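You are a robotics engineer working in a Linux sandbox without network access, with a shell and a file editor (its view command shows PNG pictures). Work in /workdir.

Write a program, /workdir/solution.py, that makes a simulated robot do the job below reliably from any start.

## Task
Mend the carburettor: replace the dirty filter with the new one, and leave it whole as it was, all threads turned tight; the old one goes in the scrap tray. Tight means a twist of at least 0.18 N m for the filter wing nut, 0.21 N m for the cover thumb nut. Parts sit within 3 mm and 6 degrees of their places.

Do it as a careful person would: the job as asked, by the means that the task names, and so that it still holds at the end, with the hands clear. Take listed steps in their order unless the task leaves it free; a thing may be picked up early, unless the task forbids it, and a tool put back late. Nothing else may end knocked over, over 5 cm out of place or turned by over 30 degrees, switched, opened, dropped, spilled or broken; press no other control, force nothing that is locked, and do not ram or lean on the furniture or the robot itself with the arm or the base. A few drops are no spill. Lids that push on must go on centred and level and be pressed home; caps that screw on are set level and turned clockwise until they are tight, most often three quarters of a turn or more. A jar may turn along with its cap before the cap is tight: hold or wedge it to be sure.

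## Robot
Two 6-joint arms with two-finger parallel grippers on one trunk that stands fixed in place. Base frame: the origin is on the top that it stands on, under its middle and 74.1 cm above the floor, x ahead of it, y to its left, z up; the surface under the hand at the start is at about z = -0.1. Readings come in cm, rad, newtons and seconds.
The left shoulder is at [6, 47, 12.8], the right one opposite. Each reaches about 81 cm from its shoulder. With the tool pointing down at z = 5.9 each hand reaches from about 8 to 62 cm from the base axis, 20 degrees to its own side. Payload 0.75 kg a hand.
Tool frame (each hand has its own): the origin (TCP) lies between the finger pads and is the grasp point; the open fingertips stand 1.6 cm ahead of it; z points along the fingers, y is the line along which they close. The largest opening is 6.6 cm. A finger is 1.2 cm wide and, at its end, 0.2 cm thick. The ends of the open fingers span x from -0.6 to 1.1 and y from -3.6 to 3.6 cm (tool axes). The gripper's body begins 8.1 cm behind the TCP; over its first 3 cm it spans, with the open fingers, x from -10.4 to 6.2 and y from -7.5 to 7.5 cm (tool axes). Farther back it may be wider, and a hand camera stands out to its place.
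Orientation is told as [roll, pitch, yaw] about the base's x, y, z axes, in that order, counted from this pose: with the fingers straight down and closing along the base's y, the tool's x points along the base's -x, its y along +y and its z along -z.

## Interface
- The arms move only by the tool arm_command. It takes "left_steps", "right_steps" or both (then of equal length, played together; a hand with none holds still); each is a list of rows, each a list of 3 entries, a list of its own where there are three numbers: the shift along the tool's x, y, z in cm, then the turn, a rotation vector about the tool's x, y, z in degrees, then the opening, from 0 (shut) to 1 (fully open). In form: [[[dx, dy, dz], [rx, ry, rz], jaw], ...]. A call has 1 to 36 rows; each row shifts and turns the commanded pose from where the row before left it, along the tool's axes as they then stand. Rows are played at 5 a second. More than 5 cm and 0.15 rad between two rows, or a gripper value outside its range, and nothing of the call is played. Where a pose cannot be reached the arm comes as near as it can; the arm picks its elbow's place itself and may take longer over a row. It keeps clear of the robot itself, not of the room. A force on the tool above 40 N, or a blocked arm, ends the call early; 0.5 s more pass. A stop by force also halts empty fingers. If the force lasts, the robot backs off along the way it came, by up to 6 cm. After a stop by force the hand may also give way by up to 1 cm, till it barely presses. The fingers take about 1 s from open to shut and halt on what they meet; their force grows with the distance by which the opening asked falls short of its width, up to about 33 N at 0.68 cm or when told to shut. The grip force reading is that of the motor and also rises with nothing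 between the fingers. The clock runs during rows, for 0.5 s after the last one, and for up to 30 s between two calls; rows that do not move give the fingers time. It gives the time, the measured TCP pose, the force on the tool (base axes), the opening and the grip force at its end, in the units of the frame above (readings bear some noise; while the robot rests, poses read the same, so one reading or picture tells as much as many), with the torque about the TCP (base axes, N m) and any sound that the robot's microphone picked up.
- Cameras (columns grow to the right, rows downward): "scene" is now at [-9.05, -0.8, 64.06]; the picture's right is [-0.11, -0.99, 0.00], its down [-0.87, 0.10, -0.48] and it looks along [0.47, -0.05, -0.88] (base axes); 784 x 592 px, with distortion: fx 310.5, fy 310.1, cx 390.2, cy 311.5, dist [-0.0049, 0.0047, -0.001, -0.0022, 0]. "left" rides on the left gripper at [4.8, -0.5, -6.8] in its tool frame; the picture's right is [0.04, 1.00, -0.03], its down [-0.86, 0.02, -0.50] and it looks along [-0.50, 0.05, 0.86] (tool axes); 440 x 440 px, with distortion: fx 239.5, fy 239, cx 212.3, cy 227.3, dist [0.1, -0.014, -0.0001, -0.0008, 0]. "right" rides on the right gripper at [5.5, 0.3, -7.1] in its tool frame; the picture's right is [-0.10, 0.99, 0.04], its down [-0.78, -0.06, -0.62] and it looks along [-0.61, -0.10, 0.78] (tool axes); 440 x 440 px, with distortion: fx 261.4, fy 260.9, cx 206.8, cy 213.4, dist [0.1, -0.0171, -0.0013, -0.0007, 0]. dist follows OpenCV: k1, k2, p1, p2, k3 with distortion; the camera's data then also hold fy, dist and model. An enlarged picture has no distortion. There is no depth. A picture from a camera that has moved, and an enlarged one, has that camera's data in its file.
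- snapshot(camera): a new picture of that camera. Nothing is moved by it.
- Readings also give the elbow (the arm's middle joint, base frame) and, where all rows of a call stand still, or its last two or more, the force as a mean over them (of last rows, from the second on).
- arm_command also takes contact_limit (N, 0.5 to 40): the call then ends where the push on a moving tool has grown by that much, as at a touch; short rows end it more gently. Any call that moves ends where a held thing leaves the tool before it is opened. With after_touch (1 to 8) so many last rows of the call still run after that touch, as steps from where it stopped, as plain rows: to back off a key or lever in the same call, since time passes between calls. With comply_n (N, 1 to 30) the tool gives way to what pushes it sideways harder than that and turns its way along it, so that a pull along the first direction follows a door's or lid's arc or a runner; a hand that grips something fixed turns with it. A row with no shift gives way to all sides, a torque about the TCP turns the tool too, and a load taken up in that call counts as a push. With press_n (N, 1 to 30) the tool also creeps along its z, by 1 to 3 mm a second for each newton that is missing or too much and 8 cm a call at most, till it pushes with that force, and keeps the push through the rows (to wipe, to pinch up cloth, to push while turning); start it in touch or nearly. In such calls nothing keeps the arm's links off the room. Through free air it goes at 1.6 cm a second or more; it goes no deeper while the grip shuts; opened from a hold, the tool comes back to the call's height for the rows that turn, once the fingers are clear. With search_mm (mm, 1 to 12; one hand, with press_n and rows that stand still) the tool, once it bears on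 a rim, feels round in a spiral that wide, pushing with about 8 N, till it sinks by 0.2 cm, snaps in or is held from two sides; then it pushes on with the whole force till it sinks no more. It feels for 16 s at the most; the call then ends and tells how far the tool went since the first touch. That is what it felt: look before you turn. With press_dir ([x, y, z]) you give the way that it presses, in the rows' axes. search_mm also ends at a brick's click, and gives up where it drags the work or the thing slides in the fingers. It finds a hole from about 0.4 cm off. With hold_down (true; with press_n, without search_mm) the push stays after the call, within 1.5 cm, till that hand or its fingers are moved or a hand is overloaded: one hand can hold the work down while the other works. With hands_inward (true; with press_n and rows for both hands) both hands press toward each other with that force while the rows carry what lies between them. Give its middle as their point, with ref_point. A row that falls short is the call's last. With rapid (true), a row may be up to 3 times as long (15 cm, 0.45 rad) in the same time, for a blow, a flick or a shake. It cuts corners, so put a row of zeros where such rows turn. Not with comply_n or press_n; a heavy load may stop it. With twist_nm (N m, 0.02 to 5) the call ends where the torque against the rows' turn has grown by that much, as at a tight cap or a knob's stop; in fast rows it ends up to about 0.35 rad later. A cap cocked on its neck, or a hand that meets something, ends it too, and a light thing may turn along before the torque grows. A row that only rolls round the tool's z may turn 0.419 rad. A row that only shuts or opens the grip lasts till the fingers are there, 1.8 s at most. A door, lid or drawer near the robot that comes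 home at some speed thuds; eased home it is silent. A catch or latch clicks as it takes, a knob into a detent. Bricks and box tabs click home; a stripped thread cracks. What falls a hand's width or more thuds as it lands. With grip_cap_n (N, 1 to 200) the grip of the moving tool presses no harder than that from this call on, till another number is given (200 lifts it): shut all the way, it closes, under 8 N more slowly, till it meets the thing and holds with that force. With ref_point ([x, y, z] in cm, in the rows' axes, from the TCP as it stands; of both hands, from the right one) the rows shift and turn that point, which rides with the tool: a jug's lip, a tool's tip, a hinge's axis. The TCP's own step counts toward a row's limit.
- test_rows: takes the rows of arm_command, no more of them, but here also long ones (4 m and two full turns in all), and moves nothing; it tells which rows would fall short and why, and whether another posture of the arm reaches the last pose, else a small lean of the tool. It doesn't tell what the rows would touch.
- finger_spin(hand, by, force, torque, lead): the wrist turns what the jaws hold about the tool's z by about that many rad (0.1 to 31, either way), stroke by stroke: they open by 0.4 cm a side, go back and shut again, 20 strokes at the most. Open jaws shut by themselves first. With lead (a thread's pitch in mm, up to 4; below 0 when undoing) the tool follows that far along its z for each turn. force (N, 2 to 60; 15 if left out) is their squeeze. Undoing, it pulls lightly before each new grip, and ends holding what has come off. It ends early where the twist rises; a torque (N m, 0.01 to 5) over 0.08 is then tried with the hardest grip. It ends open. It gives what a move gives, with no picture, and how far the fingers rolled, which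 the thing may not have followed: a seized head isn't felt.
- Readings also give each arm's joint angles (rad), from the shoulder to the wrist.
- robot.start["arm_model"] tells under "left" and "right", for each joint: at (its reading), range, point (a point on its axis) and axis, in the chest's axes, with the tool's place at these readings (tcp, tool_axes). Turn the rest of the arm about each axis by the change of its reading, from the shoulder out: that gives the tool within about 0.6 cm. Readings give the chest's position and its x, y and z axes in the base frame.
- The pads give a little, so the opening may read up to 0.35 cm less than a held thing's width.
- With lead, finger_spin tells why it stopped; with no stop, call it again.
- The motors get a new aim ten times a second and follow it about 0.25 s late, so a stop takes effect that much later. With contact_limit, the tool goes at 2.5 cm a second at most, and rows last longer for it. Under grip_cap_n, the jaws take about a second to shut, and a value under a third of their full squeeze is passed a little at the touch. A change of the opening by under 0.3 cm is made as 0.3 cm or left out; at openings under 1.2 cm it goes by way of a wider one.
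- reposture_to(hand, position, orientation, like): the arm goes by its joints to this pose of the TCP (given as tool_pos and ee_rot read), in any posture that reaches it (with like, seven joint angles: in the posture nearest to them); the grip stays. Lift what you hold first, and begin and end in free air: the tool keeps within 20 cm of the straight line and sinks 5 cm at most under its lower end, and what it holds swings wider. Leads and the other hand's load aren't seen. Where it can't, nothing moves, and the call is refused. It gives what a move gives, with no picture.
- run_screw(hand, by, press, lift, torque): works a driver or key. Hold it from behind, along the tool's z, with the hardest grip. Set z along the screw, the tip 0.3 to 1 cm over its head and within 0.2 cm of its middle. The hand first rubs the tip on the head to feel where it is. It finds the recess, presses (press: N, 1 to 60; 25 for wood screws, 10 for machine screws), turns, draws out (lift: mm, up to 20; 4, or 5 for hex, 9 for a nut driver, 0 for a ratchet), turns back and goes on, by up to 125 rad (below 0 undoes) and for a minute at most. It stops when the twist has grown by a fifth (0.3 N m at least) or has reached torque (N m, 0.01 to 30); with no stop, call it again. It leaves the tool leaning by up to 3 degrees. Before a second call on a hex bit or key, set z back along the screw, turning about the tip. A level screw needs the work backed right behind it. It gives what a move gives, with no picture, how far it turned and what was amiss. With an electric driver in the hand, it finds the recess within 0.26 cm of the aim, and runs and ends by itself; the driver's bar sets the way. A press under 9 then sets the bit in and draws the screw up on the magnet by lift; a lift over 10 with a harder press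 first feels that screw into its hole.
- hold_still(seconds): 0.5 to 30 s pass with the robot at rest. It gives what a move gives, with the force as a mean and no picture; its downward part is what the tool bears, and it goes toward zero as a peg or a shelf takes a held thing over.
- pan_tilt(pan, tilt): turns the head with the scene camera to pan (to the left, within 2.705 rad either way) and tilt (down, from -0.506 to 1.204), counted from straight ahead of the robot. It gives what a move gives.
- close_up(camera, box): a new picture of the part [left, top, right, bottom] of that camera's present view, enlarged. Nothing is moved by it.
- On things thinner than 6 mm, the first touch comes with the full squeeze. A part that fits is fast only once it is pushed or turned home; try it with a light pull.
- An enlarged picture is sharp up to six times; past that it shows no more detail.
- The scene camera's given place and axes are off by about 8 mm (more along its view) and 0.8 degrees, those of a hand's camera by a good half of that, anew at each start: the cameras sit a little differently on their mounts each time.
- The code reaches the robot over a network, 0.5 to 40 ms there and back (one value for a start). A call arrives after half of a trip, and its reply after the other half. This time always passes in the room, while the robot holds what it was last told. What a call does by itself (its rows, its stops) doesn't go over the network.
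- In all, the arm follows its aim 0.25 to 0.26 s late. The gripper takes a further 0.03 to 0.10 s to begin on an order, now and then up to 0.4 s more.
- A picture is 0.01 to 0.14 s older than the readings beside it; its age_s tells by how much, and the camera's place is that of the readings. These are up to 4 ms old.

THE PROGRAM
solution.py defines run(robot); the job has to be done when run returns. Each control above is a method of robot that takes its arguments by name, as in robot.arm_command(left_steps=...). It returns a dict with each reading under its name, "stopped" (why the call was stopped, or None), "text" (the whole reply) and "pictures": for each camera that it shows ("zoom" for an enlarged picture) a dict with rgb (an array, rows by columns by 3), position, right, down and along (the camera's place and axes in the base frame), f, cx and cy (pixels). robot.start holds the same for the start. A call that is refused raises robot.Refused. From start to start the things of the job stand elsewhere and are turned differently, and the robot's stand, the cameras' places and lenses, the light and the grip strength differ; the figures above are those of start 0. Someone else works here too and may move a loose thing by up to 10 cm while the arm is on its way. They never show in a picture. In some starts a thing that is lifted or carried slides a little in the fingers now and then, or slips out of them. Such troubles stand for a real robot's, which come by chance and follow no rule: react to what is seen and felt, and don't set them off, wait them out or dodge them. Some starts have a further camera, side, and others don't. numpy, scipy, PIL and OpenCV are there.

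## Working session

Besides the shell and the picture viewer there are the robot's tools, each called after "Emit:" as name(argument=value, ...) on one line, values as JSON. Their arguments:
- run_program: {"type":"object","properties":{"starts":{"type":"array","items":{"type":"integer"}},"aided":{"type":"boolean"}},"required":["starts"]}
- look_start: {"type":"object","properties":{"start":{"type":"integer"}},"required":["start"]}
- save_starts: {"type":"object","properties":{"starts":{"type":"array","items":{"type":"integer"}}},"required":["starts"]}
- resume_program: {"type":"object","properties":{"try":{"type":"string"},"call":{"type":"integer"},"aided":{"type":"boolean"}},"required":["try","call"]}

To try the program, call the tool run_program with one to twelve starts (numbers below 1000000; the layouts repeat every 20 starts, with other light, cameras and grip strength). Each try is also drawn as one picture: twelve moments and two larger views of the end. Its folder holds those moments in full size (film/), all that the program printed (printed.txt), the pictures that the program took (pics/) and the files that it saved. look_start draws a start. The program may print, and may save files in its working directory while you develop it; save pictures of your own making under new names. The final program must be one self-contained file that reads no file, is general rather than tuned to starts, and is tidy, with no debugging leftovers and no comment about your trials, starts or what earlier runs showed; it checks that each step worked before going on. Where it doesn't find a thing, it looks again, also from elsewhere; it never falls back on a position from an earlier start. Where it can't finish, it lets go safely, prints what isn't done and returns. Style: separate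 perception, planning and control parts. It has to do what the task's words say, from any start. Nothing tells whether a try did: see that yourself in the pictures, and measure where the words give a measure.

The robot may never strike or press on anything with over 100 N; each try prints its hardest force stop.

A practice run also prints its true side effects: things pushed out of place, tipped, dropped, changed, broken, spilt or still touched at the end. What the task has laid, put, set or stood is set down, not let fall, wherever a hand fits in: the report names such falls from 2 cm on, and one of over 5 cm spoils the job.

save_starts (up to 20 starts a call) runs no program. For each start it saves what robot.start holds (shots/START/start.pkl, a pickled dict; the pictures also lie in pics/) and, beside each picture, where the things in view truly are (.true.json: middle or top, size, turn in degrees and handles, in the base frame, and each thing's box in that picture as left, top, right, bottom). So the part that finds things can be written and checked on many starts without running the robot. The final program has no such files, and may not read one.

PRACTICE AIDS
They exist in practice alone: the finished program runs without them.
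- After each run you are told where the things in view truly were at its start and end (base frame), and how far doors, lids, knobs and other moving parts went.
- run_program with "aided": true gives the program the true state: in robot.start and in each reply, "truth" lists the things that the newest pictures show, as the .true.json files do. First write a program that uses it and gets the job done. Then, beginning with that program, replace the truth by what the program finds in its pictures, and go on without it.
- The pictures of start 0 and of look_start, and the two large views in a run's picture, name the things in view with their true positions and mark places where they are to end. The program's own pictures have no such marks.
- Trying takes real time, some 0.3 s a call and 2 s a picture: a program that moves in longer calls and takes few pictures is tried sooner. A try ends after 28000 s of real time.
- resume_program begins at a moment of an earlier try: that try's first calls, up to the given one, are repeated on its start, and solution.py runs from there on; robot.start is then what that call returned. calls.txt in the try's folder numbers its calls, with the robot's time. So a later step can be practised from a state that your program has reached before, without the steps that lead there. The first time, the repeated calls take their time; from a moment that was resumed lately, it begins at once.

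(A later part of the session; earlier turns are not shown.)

```bash
cd /workdir && cat src/30_planning.py
```

```text
# ======================================================================================
# Planning: what is where, clear hand poses, routes and carries
# ======================================================================================

PADS = 0.9   # how far ahead of the TCP the middle of a grip lies
TIP_ROOM = 0.2   # between the fingertips and what a gripped part stands on
BENCH = np.array([20.0, 0.0, 0.0])   # the middle of the table before the robot
MARGINS = (0.7, -0.3)   # to the oversized obstacles: as a rule, and at a pinch
TIPS = np.array([0, 90, 180]) * DEG   # a tumbled part is righted by quarter turns
ROLLS = np.arange(-160, 161, 20) * DEG
TILTS = np.array([0, 10, 20, -10, 30, -20, -30, 45, -45]) * DEG

MAST = Shape([Solid(cylinder(4.7, -1, 10, sides=12)),
              Solid(np.vstack([lathe((2.4, 8), sides=12), lathe((2.4, 55), sides=12) + (-14, 0, 0)]))])
ARM_BASE = Solid(cylinder(10.8, -14, 4, sides=12))   # with the distance that the robot itself keeps from it
EASEL = Solid(slab([(-0.5, 0), (14.5, 27), (20, 27), (20, 0)], 43))
WALL = Solid(box(20, 200, 100) + (7.5, 0, -1))
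PLATE = Solid(cylinder(7.7, 0, 1.1, sides=12))
BODY = Solid(cylinder(5.3, 0, 9.4, sides=12))
STUD = Solid(cylinder(1.0, 0, STUD_HEIGHT, sides=12))
BULKS = {part: [Solid(cylinder(1.03 * norm(part.shape.corners[:, :2]).max(), 0, part.shape.height, sides=12))]
         for part in (THUMB_NUT, WING_NUT, DIRTY_FILTER, NEW_FILTER)}
BULKS[COVER] = [Solid(cylinder(radius, 0, height, sides=12)) for radius, height in ((4.43, 7.4), (2.1, COVER_HEIGHT))]
BULKS[TRAY] = [Solid(wall * (side, side, 1)) for side in (-1, 1)
               for wall in (box(0.6, 11, 3.2) + (6.2, 0, 0), box(13, 0.6, 3.2) + (0, 5.2, 0))]


def bulk_corners(part, place):
    return apply(place, np.vstack([solid.corners for solid in BULKS[part]]))


def hand_pose(position, yaw, tilt=0.0):
    """A pose with the fingers closing level; they point down, and by `tilt` along the yaw."""
    return pose(position, yaw * UP) @ about_y(np.pi - tilt)


def yaw_and_tilt(tool):
    yaw = bearing(tool[:, 1]) - np.pi / 2
    return yaw, np.arctan2(tool[:3, 2] @ heading(yaw), -tool[2, 2])


def hover_pose(tool):
    """From here the hand looks at a part before it closes in to the given pose."""
    return nudged(tool @ pose(-3 * UP), 2 * UP)


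def hand_spheres(gaps):
    """Spheres (x, y, z, radius) in the tool's frame that fill the gripper, with the fingers at each of these gaps."""
    sections = ((1.3, -0.35, 0.35, 0.3), (0, -0.6, 0.6, 0.45), (-2, -1.0, 1.0, 0.8), (-4, -1.3, 1.4, 1.1),
                (-6.3, -1.6, 2.1, 1.3))
    fingers = [(x, side * (gap / 2 + r), z, r) for z, left, right, r in sections
               for x in (left, right) for side in (-1, 1) for gap in np.atleast_1d(gaps)]
    rail = [(x, y, -9.7, 1.8) for x in (-1, 1) for y in (-6, -3, 0, 3, 6)]
    camera_and_motor = [(5.3, 0, -7.2, 1.5), (3.2, 0, -8.5, 1.2), (-8, 0, -12.6, 3.2), (-4.5, 0, -12.5, 2.4)]
    return np.array(fingers + rail + camera_and_motor + [(0, 0, z, 4.0) for z in (-13.5, -17, -20.5)])


@dataclass(frozen=True)
class Pick:
    """How the hand comes to a part."""
    part: Part
    grip: Grip
    yaw: float
    tilt: float = 0.0

    def tool(self, place, aloft=0.0):
        """The hand's pose for gripping the part at this place, so far aloft, with the fingertips off the ground."""
        point = apply(place, self.grip.height * UP)
        depth = (FINGERTIPS[2] - PADS) * np.cos(self.tilt) + max(np.sin(self.tilt) * np.array([-0.6, 0.8]))
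        point[2] = max(point[2], self.part.shape.footing(place)[2] - aloft + depth + TIP_ROOM)
        return hand_pose(point, self.yaw, self.tilt) @ pose((0, self.grip.aside, -PADS))

    def aligned(self, place):
        """The pick turned to the nearest yaw that the grip allows at this place."""
        if lies(place) or self.grip.yaw is None and norm(place[:2, 2]) > 8 * DEG:
            wanted = bearing(place[:, 2]) + self.grip.endwise * np.pi / 2
        else:
            wanted = self.yaw if self.grip.yaw is None else bearing(place[:, 0]) + self.grip.yaw
        return replace(self, yaw=self.yaw + wrap(wanted - self.yaw, np.pi))

    def slant(self, place):
        """The angle between the hand and the axis of the part at this place."""
        return np.arccos(np.clip(-hand_pose((0, 0, 0), self.yaw, self.tilt)[:, 2] @ place[:, 2], -1, 1))


def lies(place):
    return abs(place[2, 2]) < 0.8


@dataclass(frozen=True)
class Site:
    """Where a part is taken from or put."""
    footing: np.ndarray
    lift: float = 3.0      # how far it must rise there to be free
    on_stud: bool = False
    tip: float = 0.0       # by what angle it is tipped when it is put
    yaw: float = 0.0       # of the hand that puts it

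    def place(self, part, hold):
        """The place that a part gets here when it is held like that."""
        if abs(hold[1, 2]) > 0.7:   # held by its ends, it can only be laid down
            turned = hand_pose((0, 0, 0), self.yaw) @ hold
        else:
            yaw, tilt = yaw_and_tilt(inverse(hold))
            turned = about_z(self.yaw) @ about_y(np.copysign(self.tip, tilt)) @ about_z(-yaw)
        return part.shape.resting(self.footing, turned)

    def tool(self, part, hold):
        """The hand's pose for putting it here. To spare the hand a flat tilt, a nut is left to right itself."""
        excess = abs(yaw_and_tilt(inverse(hold))[1]) - 50 * DEG
        tip = np.clip(excess, 0, 35 * DEG) if part.pitch and self.tip == 0 else self.tip
        return replace(self, tip=tip).place(part, hold) @ inverse(hold)


@dataclass
class World:
    """What is known of the bench. A thing that is not held is fitted, has a place or is missing."""
    shoulders: list
    carburettor: np.ndarray = None
    leaflet: np.ndarray = None
    wall: np.ndarray = None
    fitted: list = field(default_factory=list)
    places: dict = field(default_factory=dict)
    misses: dict = field(default_factory=dict)   # for a thing, where it was lost and where it was sought in vain

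    @property
    def axis(self):
        """Where the stud's axis meets the table."""
        return self.carburettor[:3, 3]

    def seat(self, part):
        return pose(self.axis + part.seat * UP)

    def place_of(self, part):
        return self.seat(part) if part in self.fitted else self.places[part]

    def remove(self, part):
        self.places.pop(part, None)
        self.fitted = [other for other in self.fitted if other is not part]

    def miss(self, part, position):
        self.misses.setdefault(part, []).append(self.under(position))
        self.remove(part)

    def under(self, point):
        return np.r_[point[:2], self.axis[2]]

    def ground_levels(self, point):
        """How high over the table a thing may rest at this point: in the tray or on the carburettor's plate."""
        raised = [self.axis] + ([self.places[TRAY][:3, 3]] if TRAY in self.places else [])
        return (0.0, 0.35, 0.7) if norm(point - raised).min() < 7 else (0.0,)

    def stud_site(self, part):
        return Site(self.axis + part.seat * UP, STUD_HEIGHT + 1.2 - part.seat, on_stud=True)

    def tray_site(self):
        return Site(apply(self.places[TRAY], 0.35 * UP), 4.5)

    def site_at(self, part, place):
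        footing = part.shape.footing(place)
        on_stud = norm(self.under(footing) - self.axis) < 7 and footing[2] > self.axis[2] + SEAT_HEIGHT / 2
        return self.stud_site(part) if on_stud else Site(footing)

    def on_stud(self, part):
        """Whether a part is fitted or hangs askew on the carburettor."""
        return part in self.fitted or part in self.places and self.site_at(part, self.places[part]).on_stud

    def in_tray(self, part):
        local = apply(inverse(self.places[TRAY]), part.shape.footing(self.places[part]))
        return bool(np.all(np.abs(local) < (4.5, 3.5, 1.5)))

    def before_leaflet(self, points):
        local = apply(inverse(self.leaflet), points)
        return (local[:, 0] < 0) | (np.abs(local[:, 1]) > 25)

    def from_shoulders(self, points):
        return norm(points[:, None, :2] - np.array(self.shoulders)[:, :2]).min(axis=1)

    def on_bench(self, points):
        clear_of_robot = (points[:, 0] > -10) & (self.from_shoulders(points) > 9) & (norm(points[:, :2]) > 4.5)
        return clear_of_robot & self.before_leaflet(points) & (apply(inverse(self.wall), points)[:, 0] < 2)

    def may_lie(self, part, points):
        """At which of these points a thing can be: on the bench, and not where it has been missed twice."""
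        misses = sum(norm((points - miss)[:, :2]) < 2 for miss in self.misses.get(part, []))
        return self.on_bench(points) & (misses < 2)

    def tiles(self, near, radius):
        """The middles of discs that cover the bench, the nearest first."""
        steps = 1.35 * radius * np.array(sorted(itertools.product(range(-5, 6), range(-5, 6), [0]), key=norm))
        others = near + steps[1:]
        return [near, *others[self.on_bench(others) & (norm(others - BENCH) < 58)]]

    def obstacles(self, ignore=()):
        """(solid, place) pairs of everything but the ignored things; the stud stands for all that is on it."""
        found = [(solid, np.eye(4)) for solid in MAST.solids] + [(ARM_BASE, pose(s)) for s in self.shoulders]
        if self.carburettor is not None:
            found += [(EASEL, self.leaflet), (WALL, self.wall)]
            found += [(solid, self.carburettor) for solid in (PLATE, BODY, STUD) if solid not in ignore]
        things = [*self.places, *(() if STUD in ignore else self.fitted)]
        return found + [(solid, self.place_of(part)) for part in things if part not in ignore for solid in BULKS[part]]

    def blockers(self, sought):
        """(shape, place) pairs of what may hide the sought thing."""
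        others = [part for part in (*self.places, *self.fitted) if part not in (sought, TRAY)]
        fixed = [(BARE_STUD, self.carburettor), (MAST, np.eye(4))]
        return fixed + [(part.shape, self.place_of(part)) for part in others]


class Planner:
    """Plans for one arm among fixed obstacles; `load` are points of what it holds, in the tool's frame."""

    ROUTE_LEAN = 15 * DEG

    def __init__(self, kinematics, obstacles, gaps=OPEN, load=()):
        self.kinematics = kinematics
        self.planes = np.vstack([solid.planes @ inverse(place) for solid, place in obstacles])
        self.firsts = np.cumsum([0] + [len(solid.planes) for solid, _ in obstacles[:-1]])
        self.spheres = np.vstack([hand_spheres(gaps)] + [(*point, 0.0) for point in load])

    def distances(self, points):
        heights = points @ self.planes[:, :3].T + self.planes[:, 3]
        return np.maximum.reduceat(heights, self.firsts, axis=1).min(axis=1)

    def clearance(self, tool):
        q = self.kinematics.true_joints(tool)
        forearm = heading(q[0]) * np.sin(q[1] + q[2]) + UP * np.cos(q[1] + q[2])
        arm = apply(tool, -Kinematics.HAND * UP) - np.outer((6, 12, 18), forearm)
        distances = self.distances(np.vstack([apply(tool, self.spheres[:, :3]), arm]))
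        return (distances - np.r_[self.spheres[:, 3], 4, 4, 3]).min()

    def room(self, tools, most_lean=0.0):
        """The least clearance of these poses; minus infinity if one is out of reach."""
        least = np.inf
        for tool in tools:
            tool = self.kinematics.within_reach(tool, most_lean)
            if tool is None:
                return -np.inf
            least = min(least, self.clearance(tool))
        return least

    def polar(self, tool):
        """A pose as radius and bearing from the shoulder, height, roll against that bearing, and tilt."""
        yaw, tilt = yaw_and_tilt(tool)
        out = self.kinematics.outward(tool[:3, 3])
        return np.array([norm(tool[:2, 3] - self.kinematics.shoulder[:2]), out, tool[2, 3], wrap(yaw - out), tilt])

    def overwound(self, tool):
        """Whether a route would wind the wrist up to its stop on the way to this pose."""
        roll = self.polar(tool)[3]
        return abs(roll) > ROLLS[-1] or abs(self.kinematics.true_joints(tool)[5] + roll) > np.pi

    def waypoint(self, radius, out, height, roll, tilt):
        """The pose with these polar coordinates, leant, levelled and drawn in as far as the arm needs; or None."""
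        tilts = np.linspace(tilt, 0, 1 + int(abs(tilt) / (5 * DEG)))
        for nearer, levelled in itertools.product(np.arange(radius, radius - 20, -1.0), tilts):
            position = self.kinematics.shoulder * (1, 1, 0) + nearer * heading(out) + height * UP
            tool = self.kinematics.within_reach(hand_pose(position, out + roll, levelled), self.ROUTE_LEAN)
            if tool is not None:
                return tool
        return None

    def path(self, corners, margins):
        """Poses from corner to corner, or None if a stretch comes nearer to something than its margin."""
        path = []
        for a, b, margin in zip(corners, corners[1:], margins):
            change = b - a
            steps = max(norm(change[:3] * (1, max(a[0], b[0]), 1)) / 1.8, np.abs(change[3:]).max() / 0.11)
            for corner in np.linspace(a, b, int(np.ceil(steps)) + 1)[1:]:
                path.append(self.waypoint(*corner))
                if path[-1] is None or self.clearance(path[-1]) < margin:
                    return None
        return path

    def route(self, start, goal):
        """Poses along a clear way: up, round the shoulder (drawn in if need be), and down."""
        first, last = self.polar(start), self.polar(goal)
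        tight = np.array([self.clearance(start), self.clearance(goal)]) - 0.6
        ways = []
        if norm(start[:3, 3] - goal[:3, 3]) < 3 and np.abs(first - last)[3:].max() < 0.5:
            ways.append(([first, last], [min(2.5, *tight)]))
        for margin, drawn_in, rise in itertools.product((2.5, 1.2, 0.3), (np.inf, 36, 27), (0, 2, 4, 7, 10, 15, 22)):
            up, down = (np.r_[end[:2], max(first[2], last[2]) + rise, end[3:]] for end in (first, last))
            inner = [np.r_[min(top[0], drawn_in), top[1:]] for top in (up, down)]
            leaving, arriving = np.minimum(tight, margin)
            ways.append(([first, up, *inner, down, last], [leaving, margin, margin, margin, arriving]))
        for corners, margins in ways:
            path = self.path(corners, margins)
            if path is not None:
                return path
        raise Trouble("no clear way for the arm")

    def ranked(self, options, tools, site, lean, margin):
        """The options whose hand poses will do for taking or putting a part at the site, the best first."""
        merits = []
        for tool in tools:
            room = self.room([nudged(tool, site.lift * UP), hover_pose(tool), tool], lean)
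            roll = abs(self.polar(tool)[3])
            merits.append(min(room, 3.5) - 0.4 * roll if room > margin and roll < 150 * DEG else -np.inf)
        return [options[index] for index in np.argsort(merits)[::-1] if merits[index] > -np.inf]

    def stroke(self, part, seat):
        """The widest span of yaws through which the hand can turn a nut on its seat."""
        yaws = self.kinematics.outward(seat[:3, 3]) + ROLLS
        clear = {yaw: self.room([Pick(part, part.grips[0], yaw).tool(seat)], part.lean) > 1.2 for yaw in yaws}
        longest = max((list(run) for free, run in itertools.groupby(yaws, clear.get) if free), key=len, default=[0.0])
        if longest[-1] - longest[0] < np.pi - 1e-6:
            raise Trouble(f"no room to turn the {part.name}")
        return longest[0], longest[-1]

    def viewpoints(self, mount, point, spots, tilts, count):
        """Hand poses, as unlike as can be, in which the point lies at one of these spots of the camera's frame."""
        tools = []
        for roll, tilt, spot in itertools.product(ROLLS[1::2], tilts, spots):
            tool = hand_pose((0, 0, 0), self.kinematics.outward(point) + roll, tilt)
            tool[:3, 3] = point - apply(tool @ mount, spot)
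            if self.room([tool]) > 4.0 and not self.overwound(tool):
                tools.append(tool)
        if not tools:
            return []
        joints = np.array([self.kinematics.true_joints(tool) for tool in tools]) * (3, 2, 1, 2, 2, 0.8)
        chosen = [norm(joints - np.median(joints, axis=0)).argmin()]
        while len(chosen) < min(count, len(tools)):
            chosen.append(norm(joints[:, None] - joints[chosen]).min(axis=1).argmax())
        return [tools[index] for index in chosen]


class Reach:
    """Tells how one arm can take and put parts in the world as it stands, with a margin to all else."""

    def __init__(self, kinematics, world, margin=MARGINS[0]):
        self.kinematics, self.world, self.margin = kinematics, world, margin

    def planner(self, *ignore, gaps=OPEN):
        return Planner(self.kinematics, self.world.obstacles(ignore), gaps)

    def ranked(self, options, tools, part, site, gaps=OPEN, beside_stud=False):
        planner = self.planner(part, PLATE, STUD if site.on_stud and not beside_stud else None, gaps=gaps)
        return planner.ranked(options, tools, site, part.lean * site.on_stud, self.margin)

    def picks(self, part, place, grip, tilt):
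        """The picks with this grip and tilt that will do, the best first."""
        yaws = self.kinematics.outward(place[:3, 3]) + ROLLS
        picks = [Pick(part, grip, yaw, tilt).aligned(place) for yaw in yaws]
        picks = {round(wrap(pick.yaw), 3): pick for pick in picks}.values()
        picks = [pick for pick in picks if grip.slants[0] <= pick.slant(place) <= grip.slants[1]]
        beside_stud = part.pitch and norm(place[:2, 3] - self.world.axis[:2]) > 1
        return self.ranked(picks, [pick.tool(place) for pick in picks], part, self.world.site_at(part, place),
                           (OPEN, grip.width), beside_stud)

    def stud_picks(self, part):
        """The picks with the least tilt of the hand for a part on the stud, the best first."""
        for tilt in TILTS:
            picks = self.picks(part, self.world.seat(part), replace(part.grips[0], yaw=None), tilt)
            if picks:
                return picks
        raise Trouble(f"no room to get at the {part.name}")

    def put(self, part, hold, site):
        """The site with the best yaw for putting a part there that is held like that, or None."""
        tool, most_tilt = site.tool(part, hold), (55 if not site.on_stud else 7 if part.pitch else 35) * DEG
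        if abs(yaw_and_tilt(tool)[1]) > most_tilt or lies(tool @ hold) != lies(about_y(site.tip)):
            return None
        sites = [replace(site, yaw=yaw) for yaw in self.kinematics.outward(site.footing) + ROLLS]
        return next(iter(self.ranked(sites, [option.tool(part, hold) for option in sites], part, site)), None)

    def free_sites(self, part, tip):
        """Bare places on the table between the arms: the handiest first, the cramped ones last."""
        world = self.world
        spots = np.array(list(itertools.product(np.arange(6, 41, 3.0), np.arange(-36, 37, 3.0), [world.axis[2]])))
        room = self.planner(part).distances(spots + 0.5 * UP) - part.shape.size / 2
        cost = norm(spots - world.under(world.axis + self.kinematics.shoulder) / 2) + 3 * np.maximum(7.5 - room, 0)
        cramped = (room < 3.5) | (world.from_shoulders(spots) < 23)
        usable = (room > 1.2) & (world.from_shoulders(spots) > 19)
        return [Site(spots[index], tip=tip) for index in np.lexsort((cost, cramped)) if usable[index]]

    def parking(self, part, hold):
        """The handiest free site for a part that is held like that."""
        for free in itertools.chain.from_iterable(self.free_sites(part, tip) for tip in TIPS):
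            site = self.put(part, hold, free)
            if site:
                return site
        raise Trouble(f"no free spot for the {part.name}")

    def shove(self, part):
        """The hand's poses before and after it pushes a part into the open with shut fingers, or None."""
        place, travels = self.world.places[part], np.arange(0.0, 9.0, 2.0)
        arriving, pushing = self.planner(gaps=0.0), self.planner(part, gaps=0.0)
        footing = part.shape.footing(place)
        corners = bulk_corners(part, place) - footing
        point = footing + 0.3 * corners[:, 2].max() * UP

        def gain(way):
            return np.diff(pushing.distances(point + np.outer(travels, way))).min()

        ways = sorted(map(heading, np.r_[ROLLS, np.pi]), key=gain, reverse=True)
        for way, tilt in itertools.product([way for way in ways if gain(way) > -0.3], TILTS):
            behind = point + way * ((corners @ way).min() - 1 - 0.15 * part.shape.size)
            tools = [hand_pose(behind, yaw, tilt) @ pose(-FINGERTIPS) for yaw in self.kinematics.outward(point) + ROLLS]
            for tool in arriving.ranked(tools, tools, Site(footing), 0.0, self.margin):
                stroke = [nudged(tool, travel * way) for travel in travels]
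                if pushing.room(stroke) > self.margin:
                    return stroke[0], stroke[-1]
        return None


@dataclass
class Carry:
    """One arm's taking of a part and putting it at a site, where it then has `place`."""
    reach: Reach
    pick: Pick
    site: Site
    place: np.ndarray


def carries(reaches, part, place, sites):
    """All ways to carry a part from its place to one of the sites, those with the least tilt of the hand first."""
    options = []
    for grip, tilt, reach in itertools.product(part.grips, TILTS, reaches):
        for pick in reach.picks(part, place, grip, tilt)[:2 if lies(place) else 1]:
            awkwardness = max(abs(tilt), pick.slant(place)) + 0.2 * (tilt < 0) + (not grip.firm)
            options.append((round(awkwardness, 1), reach, pick))
    for _, reach, pick in sorted(options, key=lambda option: option[0]):
        hold = inverse(pick.tool(place)) @ place
        for site in sites:
            site = reach.put(part, hold, site) if pick.grip.firm or not site.on_stud else None
            if site:
                yield Carry(reach, pick, site, site.place(part, hold))


def plan_carry(reaches, finishers, part, place, goal, stops):
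    """The first carry of a way to the goal with so many stops on the table, or None.

    One of the finishers makes the last carry, and the part stands upright for it.
    """
    budget = iter(range(400))   # how many stops are tried in all

    def search(start, left):
        if left == 0:
            return next(carries(finishers, part, start, [goal]), None)
        options = carries(reaches, part, start, finishers[0].free_sites(part, TIPS[left - 1]))
        return next((carry for _, carry in zip(budget, options) if search(carry.place, left - 1)), None)

    return search(place, stops)
```

```bash
cd /workdir && cat src/40_control.py
```

```text
# ======================================================================================
# Control: the moves of one arm
# ======================================================================================

class Arm:
    """Drives one arm by its joints, leading each by its sag and its friction."""

    SLIDING_LEAD = np.array([5.0, 10.5, 8.5, 1.5, 1.5, 5.0]) * 1e-3
    NUDGING_LEAD = np.array([4.5, 8.5, 6.0, 0.0, 0.0, 3.5]) * 1e-3
    CLOSE_ENOUGH = np.array([5.0, 8.0, np.inf, np.inf, np.inf, 30.0]) * 1e-3
    TOUCH = 8.0   # N read when the hand bears on something
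    LOW = 0.2     # how far under its goal the hand may stay
    MOST_LEAN = 20 * DEG

    def __init__(self, robot, name):
        self.robot, self.name = robot, name
        start = robot.start
        self.kinematics = Kinematics(np.add(start["arm_model"][name]["point"][1], start["chest position"]).round(1))
        self.read(start)
        self.camera = Camera(robot, name, start["pictures"][name])
        self.mount = inverse(self.kinematics.nominal_pose(self.joints)) @ given_pose(start["pictures"][name])
        self.guess_aim()
        self.jaw = 1.0
        self.part, self.hold = None, None   # the held part and its pose in the tool's frame

    # ---- readings

    def read(self, reply):
        """Take over the readings of a reply; the tool's pose sharpens the rounded joint angles."""
        def reading(key):
            return np.array(reply[f"{self.name}_{key}"], float)

        side, crank = (-1 if self.name == "left" else 1), Kinematics.ELBOW_CRANK
        angles = reading("joint angles")[[0, 1, 3, 4, 5, 6]] * (side, 1, 1, side, 1, side) + (0, crank, -crank, 0, 0, 0)
        tool = pose(reading("tool_pos"), Rotation.from_euler("xyz", reading("ee_rot")).as_rotvec()) @ about_y(np.pi)

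        def disagreement(q):
            difference = inverse(tool) @ self.kinematics.nominal_pose(q)
            return np.r_[q - angles, difference[:3, 3] / 25, turn_of(difference)]

        self.joints = angles - np.linalg.lstsq(jacobian(disagreement, angles), disagreement(angles), rcond=None)[0]
        self.force, self.twist, self.gap = reading("ft_force"), reading("moment")[2], float(reading("finger_gap"))

    @property
    def tool(self):
        return self.kinematics.true_pose(self.joints)

    @property
    def height(self):
        return self.tool[2, 3]

    @property
    def is_shut(self):
        return self.gap < 0.15

    def look(self, point, radius, blockers=()):
        data = self.camera.close_up(self.tool @ self.kinematics.camera_error @ self.mount, point, radius)
        camera = self.kinematics.true_camera(self.joints, given_pose(data))
        return Picture(data, camera, [(fingers_shape(self.gap), self.tool), *blockers], self.joints)

    # ---- aims

    @staticmethod
    def sag(q):
        upper, fore = np.sin(q[1]), np.sin(q[1] + q[2])
        return np.array([0, -13 * upper - 10 * fore, -12.3 * fore, 0, 0, 0]) * 1e-3

    @property
    def lead(self):
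        return self.aim - self.sag(self.joints) - self.joints

    def guess_aim(self):
        """After a stop the robot holds the arm where it is, with an aim that is only roughly known."""
        self.aim, self.aim_known = self.joints + self.sag(self.joints), False
        self.commanded = self.kinematics.nominal_pose(self.aim)

    def send(self, aims, **options):
        """Send aims for the joints as the rows of one call. Returns why the arm has not followed them, or ""."""
        rows, commanded = [], self.commanded
        for aim in aims:
            step = inverse(commanded) @ self.kinematics.nominal_pose(aim)
            shift, turn = step[:3, 3].round(2), (turn_of(step) / DEG).round(2)   # as the robot rounds them
            rows.append([shift.tolist(), turn.tolist(), self.jaw])
            commanded = commanded @ pose(shift, turn * DEG)
        reply = self.robot.arm_command(**{f"{self.name}_steps": rows}, **options)
        self.aim, self.commanded = aims[-1], commanded
        self.read(reply)
        behind = inverse(commanded) @ self.kinematics.nominal_pose(self.aim - self.lead)
        short = norm(behind[:3, 3]) > 4.5 or norm(turn_of(behind)) > 8 * DEG
        stop = reply["stopped"] or (f"the {self.name} arm falls short" if short else "")
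        if stop:
            self.guess_aim()
        return stop

    def play(self, aims, expected=None, **options):
        """Lead the joints through these aims. True if they were stopped for the expected reason."""
        for first in range(0, len(aims), 36):
            stop = self.send(aims[first:first + 36], **options)
            emptied = "left the tool" in stop
            if self.part and (emptied or self.is_shut):
                part, self.part = self.part, None
                raise Dropped(part, self.tool[:3, 3])
            if stop and expected is not None and expected in stop:
                return True
            if emptied:
                break
            if stop:
                raise Trouble(stop)
        return False

    def anchor(self):
        """In free air, give the robot an absolute aim, so that the relative rows count from a known one."""
        aim = np.clip(self.aim, Kinematics.LOWEST, Kinematics.HIGHEST)
        target = self.kinematics.nominal_pose(aim) @ about_y(np.pi)
        self.read(self.robot.reposture_to(hand=self.name, position=target[:3, 3].tolist(),
                                          orientation=Rotation.from_matrix(target[:3, :3]).as_euler("xyz").tolist()))
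        self.aim, self.aim_known, self.commanded = aim, True, self.kinematics.nominal_pose(aim)

    def relax(self):
        self.play([self.joints + self.sag(self.joints)])

    # ---- moves

    def follow(self, path):
        """Go through these poses as far as they are within reach."""
        lead, last, aims = self.lead, self.joints, []
        for wanted in path:
            tool = self.kinematics.within_reach(wanted, self.MOST_LEAN)
            if tool is None:
                break
            goal = self.kinematics.true_joints(tool)
            step = inverse(self.kinematics.true_pose(last)) @ tool
            for q in np.linspace(last, goal, 2 + int(max(norm(step[:3, 3]) / 2.5, norm(turn_of(step)) / 0.1)))[1:]:
                lead = np.clip(lead + 4 * (q - last), -self.SLIDING_LEAD, self.SLIDING_LEAD)
                aims.append(q + self.sag(q) + lead)
                last = q
        self.play(aims)

    def glide(self, goal, step=0.7):
        start = self.tool
        change = inverse(start) @ goal
        shares = np.linspace(0, 1, 2 + int(norm(change[:3, 3]) / step))[1:]
        self.follow([start @ pose(change[:3, 3] * share, turn_of(change) * share) for share in shares])

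    def settle(self, goal, across, over, point=(0, 0, PADS)):
        """Nudge the joints until this point of the tool is within `across` of the goal's and at most `over` above it.

        With `over` None only the wrist is used, so that a downward push is kept.
        """
        leant = self.kinematics.within_reach(goal, self.MOST_LEAN)
        target, joints = apply(goal, point), self.kinematics.true_joints(goal if leant is None else leant)
        for attempt in range(16):
            error = target - apply(self.tool, point)
            lenience = 1 + 0.06 * attempt
            level = over is None or error[2] < self.LOW and (-error[2] < over * lenience or self.force[2] > self.TOUCH)
            if level and norm(error[:2]) < across * lenience:
                return
            slope = jacobian(lambda q: apply(self.kinematics.true_pose(q), point), self.joints)
            change, lead = np.zeros(6), self.lead
            if over is not None:
                change = np.where(np.abs(joints - self.joints) > self.CLOSE_ENOUGH, joints - self.joints, 0)
                rise = (error - slope @ change)[2]
                change[2] = rise / slope[2, 2] if rise > self.LOW or -rise > over and not level else 0
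                lead[:3] *= np.where(change[:3] == 0, 0.7, 1)
            wrist = np.linalg.lstsq(slope[:2, 3:5], (error - slope @ change)[:2], rcond=None)[0]
            change[3:5] = np.where(np.abs(wrist) * Kinematics.HAND > 0.6 * across, np.clip(wrist, -0.03, 0.03), 0)
            way = np.sign(change)
            lead = np.where(way == 0, lead, way * np.maximum(way * lead - 0.4 * np.abs(change), self.NUDGING_LEAD))
            self.play([self.joints + self.sag(self.joints) + change + np.clip(lead, -0.03, 0.03)])
            if norm(self.force) > 22:
                return

    def lower(self, goal, beyond, hole=None, entry=np.inf):
        """Step straight down to the goal and at most `beyond` past it. True if the hand comes to bear on something.

        `hole` is a point of the tool that is kept centred, with most care where the hand is `entry` over the goal.
        """
        rise = self.height - goal[2, 3]
        while rise > -beyond:
            entering = abs(rise - entry - 0.3) < 0.7
            rise -= 0.2 if entering or rise < 0.8 else 0.5
            self.glide(nudged(goal, rise * UP))
            if hole is not None:
                self.settle(goal, 0.06 if entering else 0.18, None, hole)
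            if self.force[2] > self.TOUCH and self.height - goal[2, 3] - rise > 0.15:
                return True
        return False

    def touch_down(self, goal, beyond):
        """Aim from just over the goal and step down at most `beyond` past it; rest lightly on what is met."""
        above = nudged(goal, UP)
        self.glide(above)
        self.settle(above, 0.12, 0.2)
        if self.lower(goal, beyond):
            self.relax()

    def roll(self, angle, step=20 * DEG, **options):
        """Turn the hand about its own axis, clockwise from above. True if a twist stopped it."""
        turns = np.linspace(0, angle, 1 + int(np.ceil(abs(angle) / step)))[1:]
        return self.play([self.aim + (0, 0, 0, 0, 0, turn) for turn in turns], "torque", **options)

    def wind_up(self, twist, end):
        """Turn on in small steps until this twist lasts or the wrist is at `end`.

        Returns the greatest twist that was read at two steps running.
        """
        lasting, last = 0.0, self.twist
        for _ in range(20):
            if lasting > twist or self.joints[5] > end:
                break
            self.roll((1 if last > twist else 2) * DEG)
            lasting, last = max(lasting, min(last, self.twist)), self.twist
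        return lasting

    def tug(self):
        """Pull lightly upward. True if the held part comes along."""
        height = self.height
        self.glide(nudged(self.tool, 0.7 * UP))
        if self.height > height + 0.35:
            return True
        self.relax()
        return False

    def feel_in(self):
        """Let the robot feel round under a light push until the held part sinks."""
        self.play([self.aim] * 5, "", press_n=6, search_mm=5)
        self.guess_aim()
        self.anchor()

    # ---- fingers

    def open(self, gap=OPEN):
        self.part, self.jaw = None, min(gap / OPEN, 1.0)
        self.play([self.aim])

    def shut(self, force):
        self.jaw = 0.0
        self.play([self.aim], grip_cap_n=force)
```

```bash
cd /workdir && cat src/45_skills.py
```

```text
# ======================================================================================
# Control: looking, taking, putting and screwing
# ======================================================================================

class Worker:
    """What one arm can do at the bench."""

    REST = (24, 0, 18)   # from the shoulder: clear of the bench and of the mast camera's view
    VIEWS = ((0, -1, 13), (0, -3, 17), (-5, -3, 16), (5, -3, 16), (0, 2, 24))   # in the camera's frame
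    TIGHT, AIMED_TWIST = 0.28, 0.34   # N m, with room for the reading's error over the least that is asked
    LEEWAY = 1.1   # how far from the expected height a part may come to stand

    def __init__(self, arm, world):
        self.arm, self.world = arm, world
        self.reach = Reach(arm.kinematics, world)
        self.leeway = self.LEEWAY

    # ---- going and looking

    def travel(self, goal):
        """Go to a pose by a way that is clear for the hand and for what it holds."""
        arm = self.arm
        if not arm.aim_known:
            arm.anchor()
        load = bulk_corners(arm.part, arm.hold) if arm.part else ()
        arm.follow(Planner(arm.kinematics, self.world.obstacles(), arm.gap, load).route(arm.tool, goal))

    def rest(self):
        self.travel(hand_pose(self.arm.kinematics.shoulder + self.REST, 0))

    def look(self, part, guess, radius):
        """A picture of the hand's camera in which to seek a thing near the guess."""
        middle = apply(guess, part.shape.middle)
        return self.arm.look(middle, 0.65 * part.shape.size + radius, self.world.blockers(part))

    def sight(self, part, guess, radius, **options):
        """Where the hand's camera sees a thing near the guess, or None."""
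        sighting = locate(self.look(part, guess, radius), part.shape, guess, radius, fineness=FINE, **options)
        return sighting and sighting.place

    def sight_resting(self, part, guess, radius, least=LIKELY):
        """Where the hand's camera sees a thing that rests or leans near the guess in any way, or None."""
        picture = self.look(part, guess, radius)
        footing, allowed = self.world.under(part.shape.footing(guess)), self.world.on_bench
        sighting = locate_resting(picture, part, footing, radius, fineness=FINE,
                                  heights=self.world.ground_levels(footing), allowed=allowed, least=least)
        score = sighting.score if sighting else 0.0
        if part.grips and score < SURE:
            better = max(score + 0.12, least + 0.15)
            sighting = locate_leaning(picture, part.shape, guess, 2, allowed=allowed, least=better) or sighting
        return sighting and sighting.place

    def sight_loose(self, part):
        """Bring the place of a thing on the table up to date, and return it."""
        world, guess = self.world, self.world.places[part]
        place = self.sight_resting(part, guess, 2)
        if place is None:
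            world.miss(part, part.shape.footing(guess))
            raise Trouble(f"the {part.name} is not where it was")
        world.places[part] = place
        world.misses.pop(part, None)
        return place

    def sight_fitted(self, part, least=0.37):
        """Where a part sits on the stud, or None."""
        seat = self.world.seat(part)
        if part.pitch:
            heights = np.arange(-0.3, STUD_HEIGHT - part.seat + 0.2, 0.12)
            return self.sight(part, seat, 0.2, freedom=ON_THREAD, heights=heights, least=least)
        return self.sight(part, seat, 0.4, freedom=ON_STUD, heights=np.arange(-0.3, 1.7, 0.15), least=least)

    def seek_on_stud(self, part, **options):
        """Look for a part on the stud, from several sides if need be. Returns its place or None."""
        for pick in self.reach.stud_picks(part)[:9:3]:
            self.travel(hover_pose(pick.tool(self.world.seat(part))))
            place = self.sight_fitted(part, **options)
            if place is not None:
                return place
        return None

    def inspect(self, part):
        """The place of a part that should be on the stud."""
        place = self.seek_on_stud(part)
        if place is None:
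            self.world.miss(part, self.world.axis)
            raise Trouble(f"the {part.name} is not to be seen on the stud")
        return place

    def is_seated(self, part):
        place = self.inspect(part)
        return norm(place[:3, 3] - self.world.seat(part)[:3, 3]) < 0.35 and norm(place[:2, 2]) < 3 * DEG

    def lookouts(self, spot):
        """Hand poses from which its camera looks down on a spot of the table."""
        tilts = np.array([-15, 0, 15]) * DEG
        return self.reach.planner().viewpoints(self.arm.mount, spot, [(0, -5, 24), (0, -7, 33)], tilts, 3)

    # ---- calibrating

    def calibrate(self, views):
        """Calibrate the arm on the closed carburettor. Returns where it finds that, and its sightings."""
        arm, place, sightings = self.arm, self.world.carburettor, []
        viewpoints = partial(self.reach.planner().viewpoints, arm.mount, self.world.axis + 17 * UP, self.VIEWS)
        for tool in viewpoints(np.arange(-15, 46, 15) * DEG, 2 * views) + viewpoints([60 * DEG], views):
            self.travel(tool)
            doubt = 1.5 if len(sightings) > 2 else 4.0
            picture = arm.look(apply(place, 16 * UP), 6 + doubt)
            sighting = locate(picture, CARBURETTOR, place, doubt, ROUGHLY_STANDING, FINE,
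                              heights=np.linspace(-0.5, 0.5, 5) * doubt, least=0.55)
            if sighting:
                sightings.append(sighting)
                place, errors = calibrate(arm.kinematics, arm.mount, sightings)
                while max(errors) > 2 and len(sightings) > 1:
                    del sightings[np.argmax(errors)]
                    place, errors = calibrate(arm.kinematics, arm.mount, sightings)
                if len(sightings) == views:
                    break
        if len(sightings) < 4:
            raise Trouble(f"the {arm.name} hand's camera does not make out the carburettor")
        return place, sightings

    def touch_cover(self):
        """Touch the cover's deck with a finger on either side of its knob; returns the joints at the touch."""
        arm, deck = self.arm, self.world.axis + COVER_DECK * UP
        goal = hand_pose(deck, self.reach.stud_picks(THUMB_NUT)[0].yaw) @ pose(-FINGERTIPS)
        self.travel(nudged(goal, 5 * UP))
        arm.open(AJAR)
        arm.glide(nudged(goal, 2.5 * UP))
        if not arm.lower(nudged(goal, 0.5 * UP), 2.0):
            raise Trouble("the cover is not to be felt")
        touch = arm.joints
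        arm.glide(hover_pose(goal))
        arm.open()
        return touch

    # ---- taking

    def clasp(self, pick, place, aloft=0.0):
        """Close in on a part and grip it; the gap of the fingers tells whether they have it."""
        arm, part, tool = self.arm, pick.part, pick.tool(place, aloft)
        if part.pitch and (pick.tilt or not pick.grip.firm):   # the fingertips have to sweep the table
            arm.touch_down(tool, 0.7)
        else:
            arm.glide(tool)
            arm.settle(tool, *((0.04, 0.08) if part.pitch else (0.12, 0.15)))
        arm.shut(pick.grip.force)
        if abs(arm.gap - pick.grip.width) > 0.3:
            raise Trouble(f"the fingers missed the {part.name}")
        arm.part, arm.hold, self.leeway = part, inverse(arm.tool) @ place, self.LEEWAY

    def lift(self):
        """Lift the held part clear of where it stands."""
        arm, part, place = self.arm, self.arm.part, self.arm.tool @ self.arm.hold
        site = self.world.site_at(part, place)
        goal = nudged(arm.tool, (site.footing - part.shape.footing(place) + site.lift) * UP)
        for extra in (0, 0.5, 1.0):
            if arm.height < goal[2, 3] - 0.5:
                arm.glide(nudged(goal, extra * UP), 0.4)
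        if arm.height < goal[2, 3] - 0.5:
            raise Trouble(f"the {part.name} does not come up")
        self.world.remove(part)

    def take(self, pick):
        """Take a part and lift it. False if it turns out to lie otherwise than the pick was planned for."""
        world, part = self.world, pick.part
        expected = world.place_of(part)
        planned = pick.tool(expected)
        self.travel(hover_pose(planned))
        if part in world.fitted:
            place = self.sight_fitted(part)
            if place is None:
                place = self.inspect(part)
                self.travel(hover_pose(planned))
        else:
            place = self.sight_loose(part)
            pick = pick.aligned(place)
            change = inverse(planned) @ pick.tool(place)
            if norm(change[:3, 3]) > 0.7 or max(norm(turn_of(change)), norm(place[:, 2] - expected[:, 2])) > 15 * DEG:
                return False
        self.arm.glide(nudged(pick.tool(place), UP))
        self.clasp(pick, place)
        self.lift()
        return True

    def shove(self, part, start, end):
        """Push a part with shut fingers from one pose of the hand to another, if it lies where this was planned for."""
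        arm, expected = self.arm, part.shape.footing(self.world.places[part])
        arm.shut(FULL_GRIP)
        self.travel(hover_pose(start))
        if norm(part.shape.footing(self.sight_loose(part)) - expected) < 0.2 * part.shape.size:
            arm.touch_down(start, 0.3)
            self.world.miss(part, end[:3, 3])
            arm.glide(nudged(arm.tool, end[:3, 3] - start[:3, 3]), 0.3)
            arm.glide(hover_pose(arm.tool))
        self.rest()
        arm.open()

    def check_hold(self):
        """See whether the held part has slid in the fingers."""
        arm = self.arm
        place = self.sight(arm.part, arm.tool @ arm.hold, 0.8, freedom=IN_HAND, heights=np.arange(-4, 3) * 0.2,
                           turned=False)
        if place is not None:
            arm.hold = inverse(arm.tool) @ place

    # ---- putting

    def carry_to(self, site):
        """Bring the held part over a site. Returns the hand's pose for having it there."""
        arm = self.arm
        self.travel(nudged(site.tool(arm.part, arm.hold), site.lift * UP))
        self.check_hold()
        return site.tool(arm.part, arm.hold)

    def let_go(self):
        self.arm.relax()
        self.arm.open()
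        self.arm.glide(hover_pose(self.arm.tool))

    def set_down(self, site):
        """Lower the held part until it stands at the site, then let go of it."""
        arm, part = self.arm, self.arm.part
        goal = self.carry_to(site)
        if not arm.lower(goal, self.leeway + 0.7) or abs(arm.height - goal[2, 3]) > self.leeway:
            self.leeway += self.LEEWAY   # unless something is seen in the way, it has turned in the fingers
            raise Trouble(f"the {part.name} does not come to stand")
        self.world.places[part] = nudged(site.place(part, arm.hold), (arm.tool - goal)[:3, 3] * (1, 1, 0))
        self.let_go()

    def park(self):
        """Set the held part down on a free spot of the table."""
        self.set_down(self.reach.parking(self.arm.part, self.arm.hold))

    def slip_on(self, site, slack):
        """Lower the held part onto the stud until it rests within `slack` of its seat."""
        arm, part = self.arm, self.arm.part
        goal = self.carry_to(site)
        if part.pitch and (norm(arm.hold[:2, 3]) > 0.4 or norm(arm.hold[:2, 2]) > 8 * DEG):
            raise Trouble(f"the {part.name} has slid in the fingers")
        arm.settle(nudged(goal, (site.lift - 0.5) * UP), 0.06, 0.2, apply(arm.hold, part.hole * UP))
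        for _ in range(3):
            arm.lower(goal, 0.8, apply(arm.hold, part.hole * UP), STUD_HEIGHT - part.seat - part.hole)
            self.check_hold()
            if (arm.tool @ arm.hold)[2, 3] < site.footing[2] + slack:
                return
            goal = site.tool(part, arm.hold)
            arm.feel_in()
        raise Trouble(f"the {part.name} does not go down on the stud")

    def fit(self, site):
        self.slip_on(site, 0.35)
        self.world.fitted.append(self.arm.part)
        self.let_go()

    # ---- nuts

    def strokes(self, part, way):
        """Grip the nut on the stud again and again; yields how far it may then be turned (`way` 1 is clockwise)."""
        arm, seat, grip = self.arm, self.world.seat(part), part.turning_grip(way)
        end, start = self.reach.planner(STUD).stroke(part, seat)[::way]
        place = self.inspect(part)
        rise, spin = place[2, 3] - seat[2, 3], bearing(place[:, 0])
        for _ in range(28):
            arm.open(AJAR)
            aloft = max(rise, 0)
            place = nudged(seat, aloft * UP, spin * UP)
            pick = Pick(part, grip, start if grip.yaw is None else start - way * np.pi / 2).aligned(place)
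            arm.roll(arm.kinematics.true_joints(pick.tool(place))[5] - arm.joints[5])
            self.clasp(pick, place, aloft)
            before = arm.joints[5]
            yield pick.yaw - end
            if arm.gap < grip.width - 0.3:
                raise Trouble(f"the fingers slid off the {part.name}")
            turned = arm.joints[5] - before
            rise, spin = rise - part.pitch * turned / (2 * np.pi), spin - turned
            arm.relax()
        raise Trouble(f"the {part.name} turns without end")

    def unscrew(self, part):
        """Turn a nut back until it comes along with a light pull, and lift it off."""
        for angle in self.strokes(part, -1):
            self.arm.roll(angle, 12 * DEG, twist_nm=0.8)
            if self.arm.tug():
                return self.lift()

    def start_thread(self):
        """Set the held nut on the stud and turn it until the thread holds it."""
        arm, part = self.arm, self.arm.part
        end, start = self.reach.planner(STUD).stroke(part, self.world.seat(part))
        for _ in range(3):
            self.slip_on(replace(self.world.stud_site(part), yaw=start), 1.3)
            self.world.fitted.append(part)
            arm.roll(start - end, 8 * DEG, twist_nm=0.2)
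            if not arm.tug():
                return self.let_go()
            self.lift()
        raise Trouble(f"the thread of the {part.name} does not take")

    def tighten(self, part):
        """Run a nut down until it stops, then twist it tight with two grips running. Returns the twist that it bore.

        What is read while the nut runs free counts as friction.
        """
        arm, free_run, borne = self.arm, [], [0.0]
        for angle in self.strokes(part, 1):
            end = arm.joints[5] + angle
            if borne[-1] > self.TIGHT or arm.roll(angle - 20 * DEG, 6 * DEG, twist_nm=0.2):
                friction = np.median(free_run) if free_run else 0.15
                borne.append(arm.wind_up(self.AIMED_TWIST + friction, end) - friction)
                if min(borne[-2:]) > self.TIGHT:
                    self.let_go()
                    return borne[-1]
            else:
                free_run.append(abs(arm.twist))
                if len(free_run) == 1 and arm.tug():
                    self.lift()
                    raise Trouble(f"the {part.name} is not on the thread")

    # ---- after a trouble

    def back_off(self):
        """Get the hand into free air. It keeps a loose part that it holds."""
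        arm = self.arm
        if arm.is_shut:
            arm.glide(hover_pose(arm.tool))
            arm.open()
        elif arm.part is None or arm.part in self.world.fitted:
            self.let_go()
        else:
            self.lift()
```

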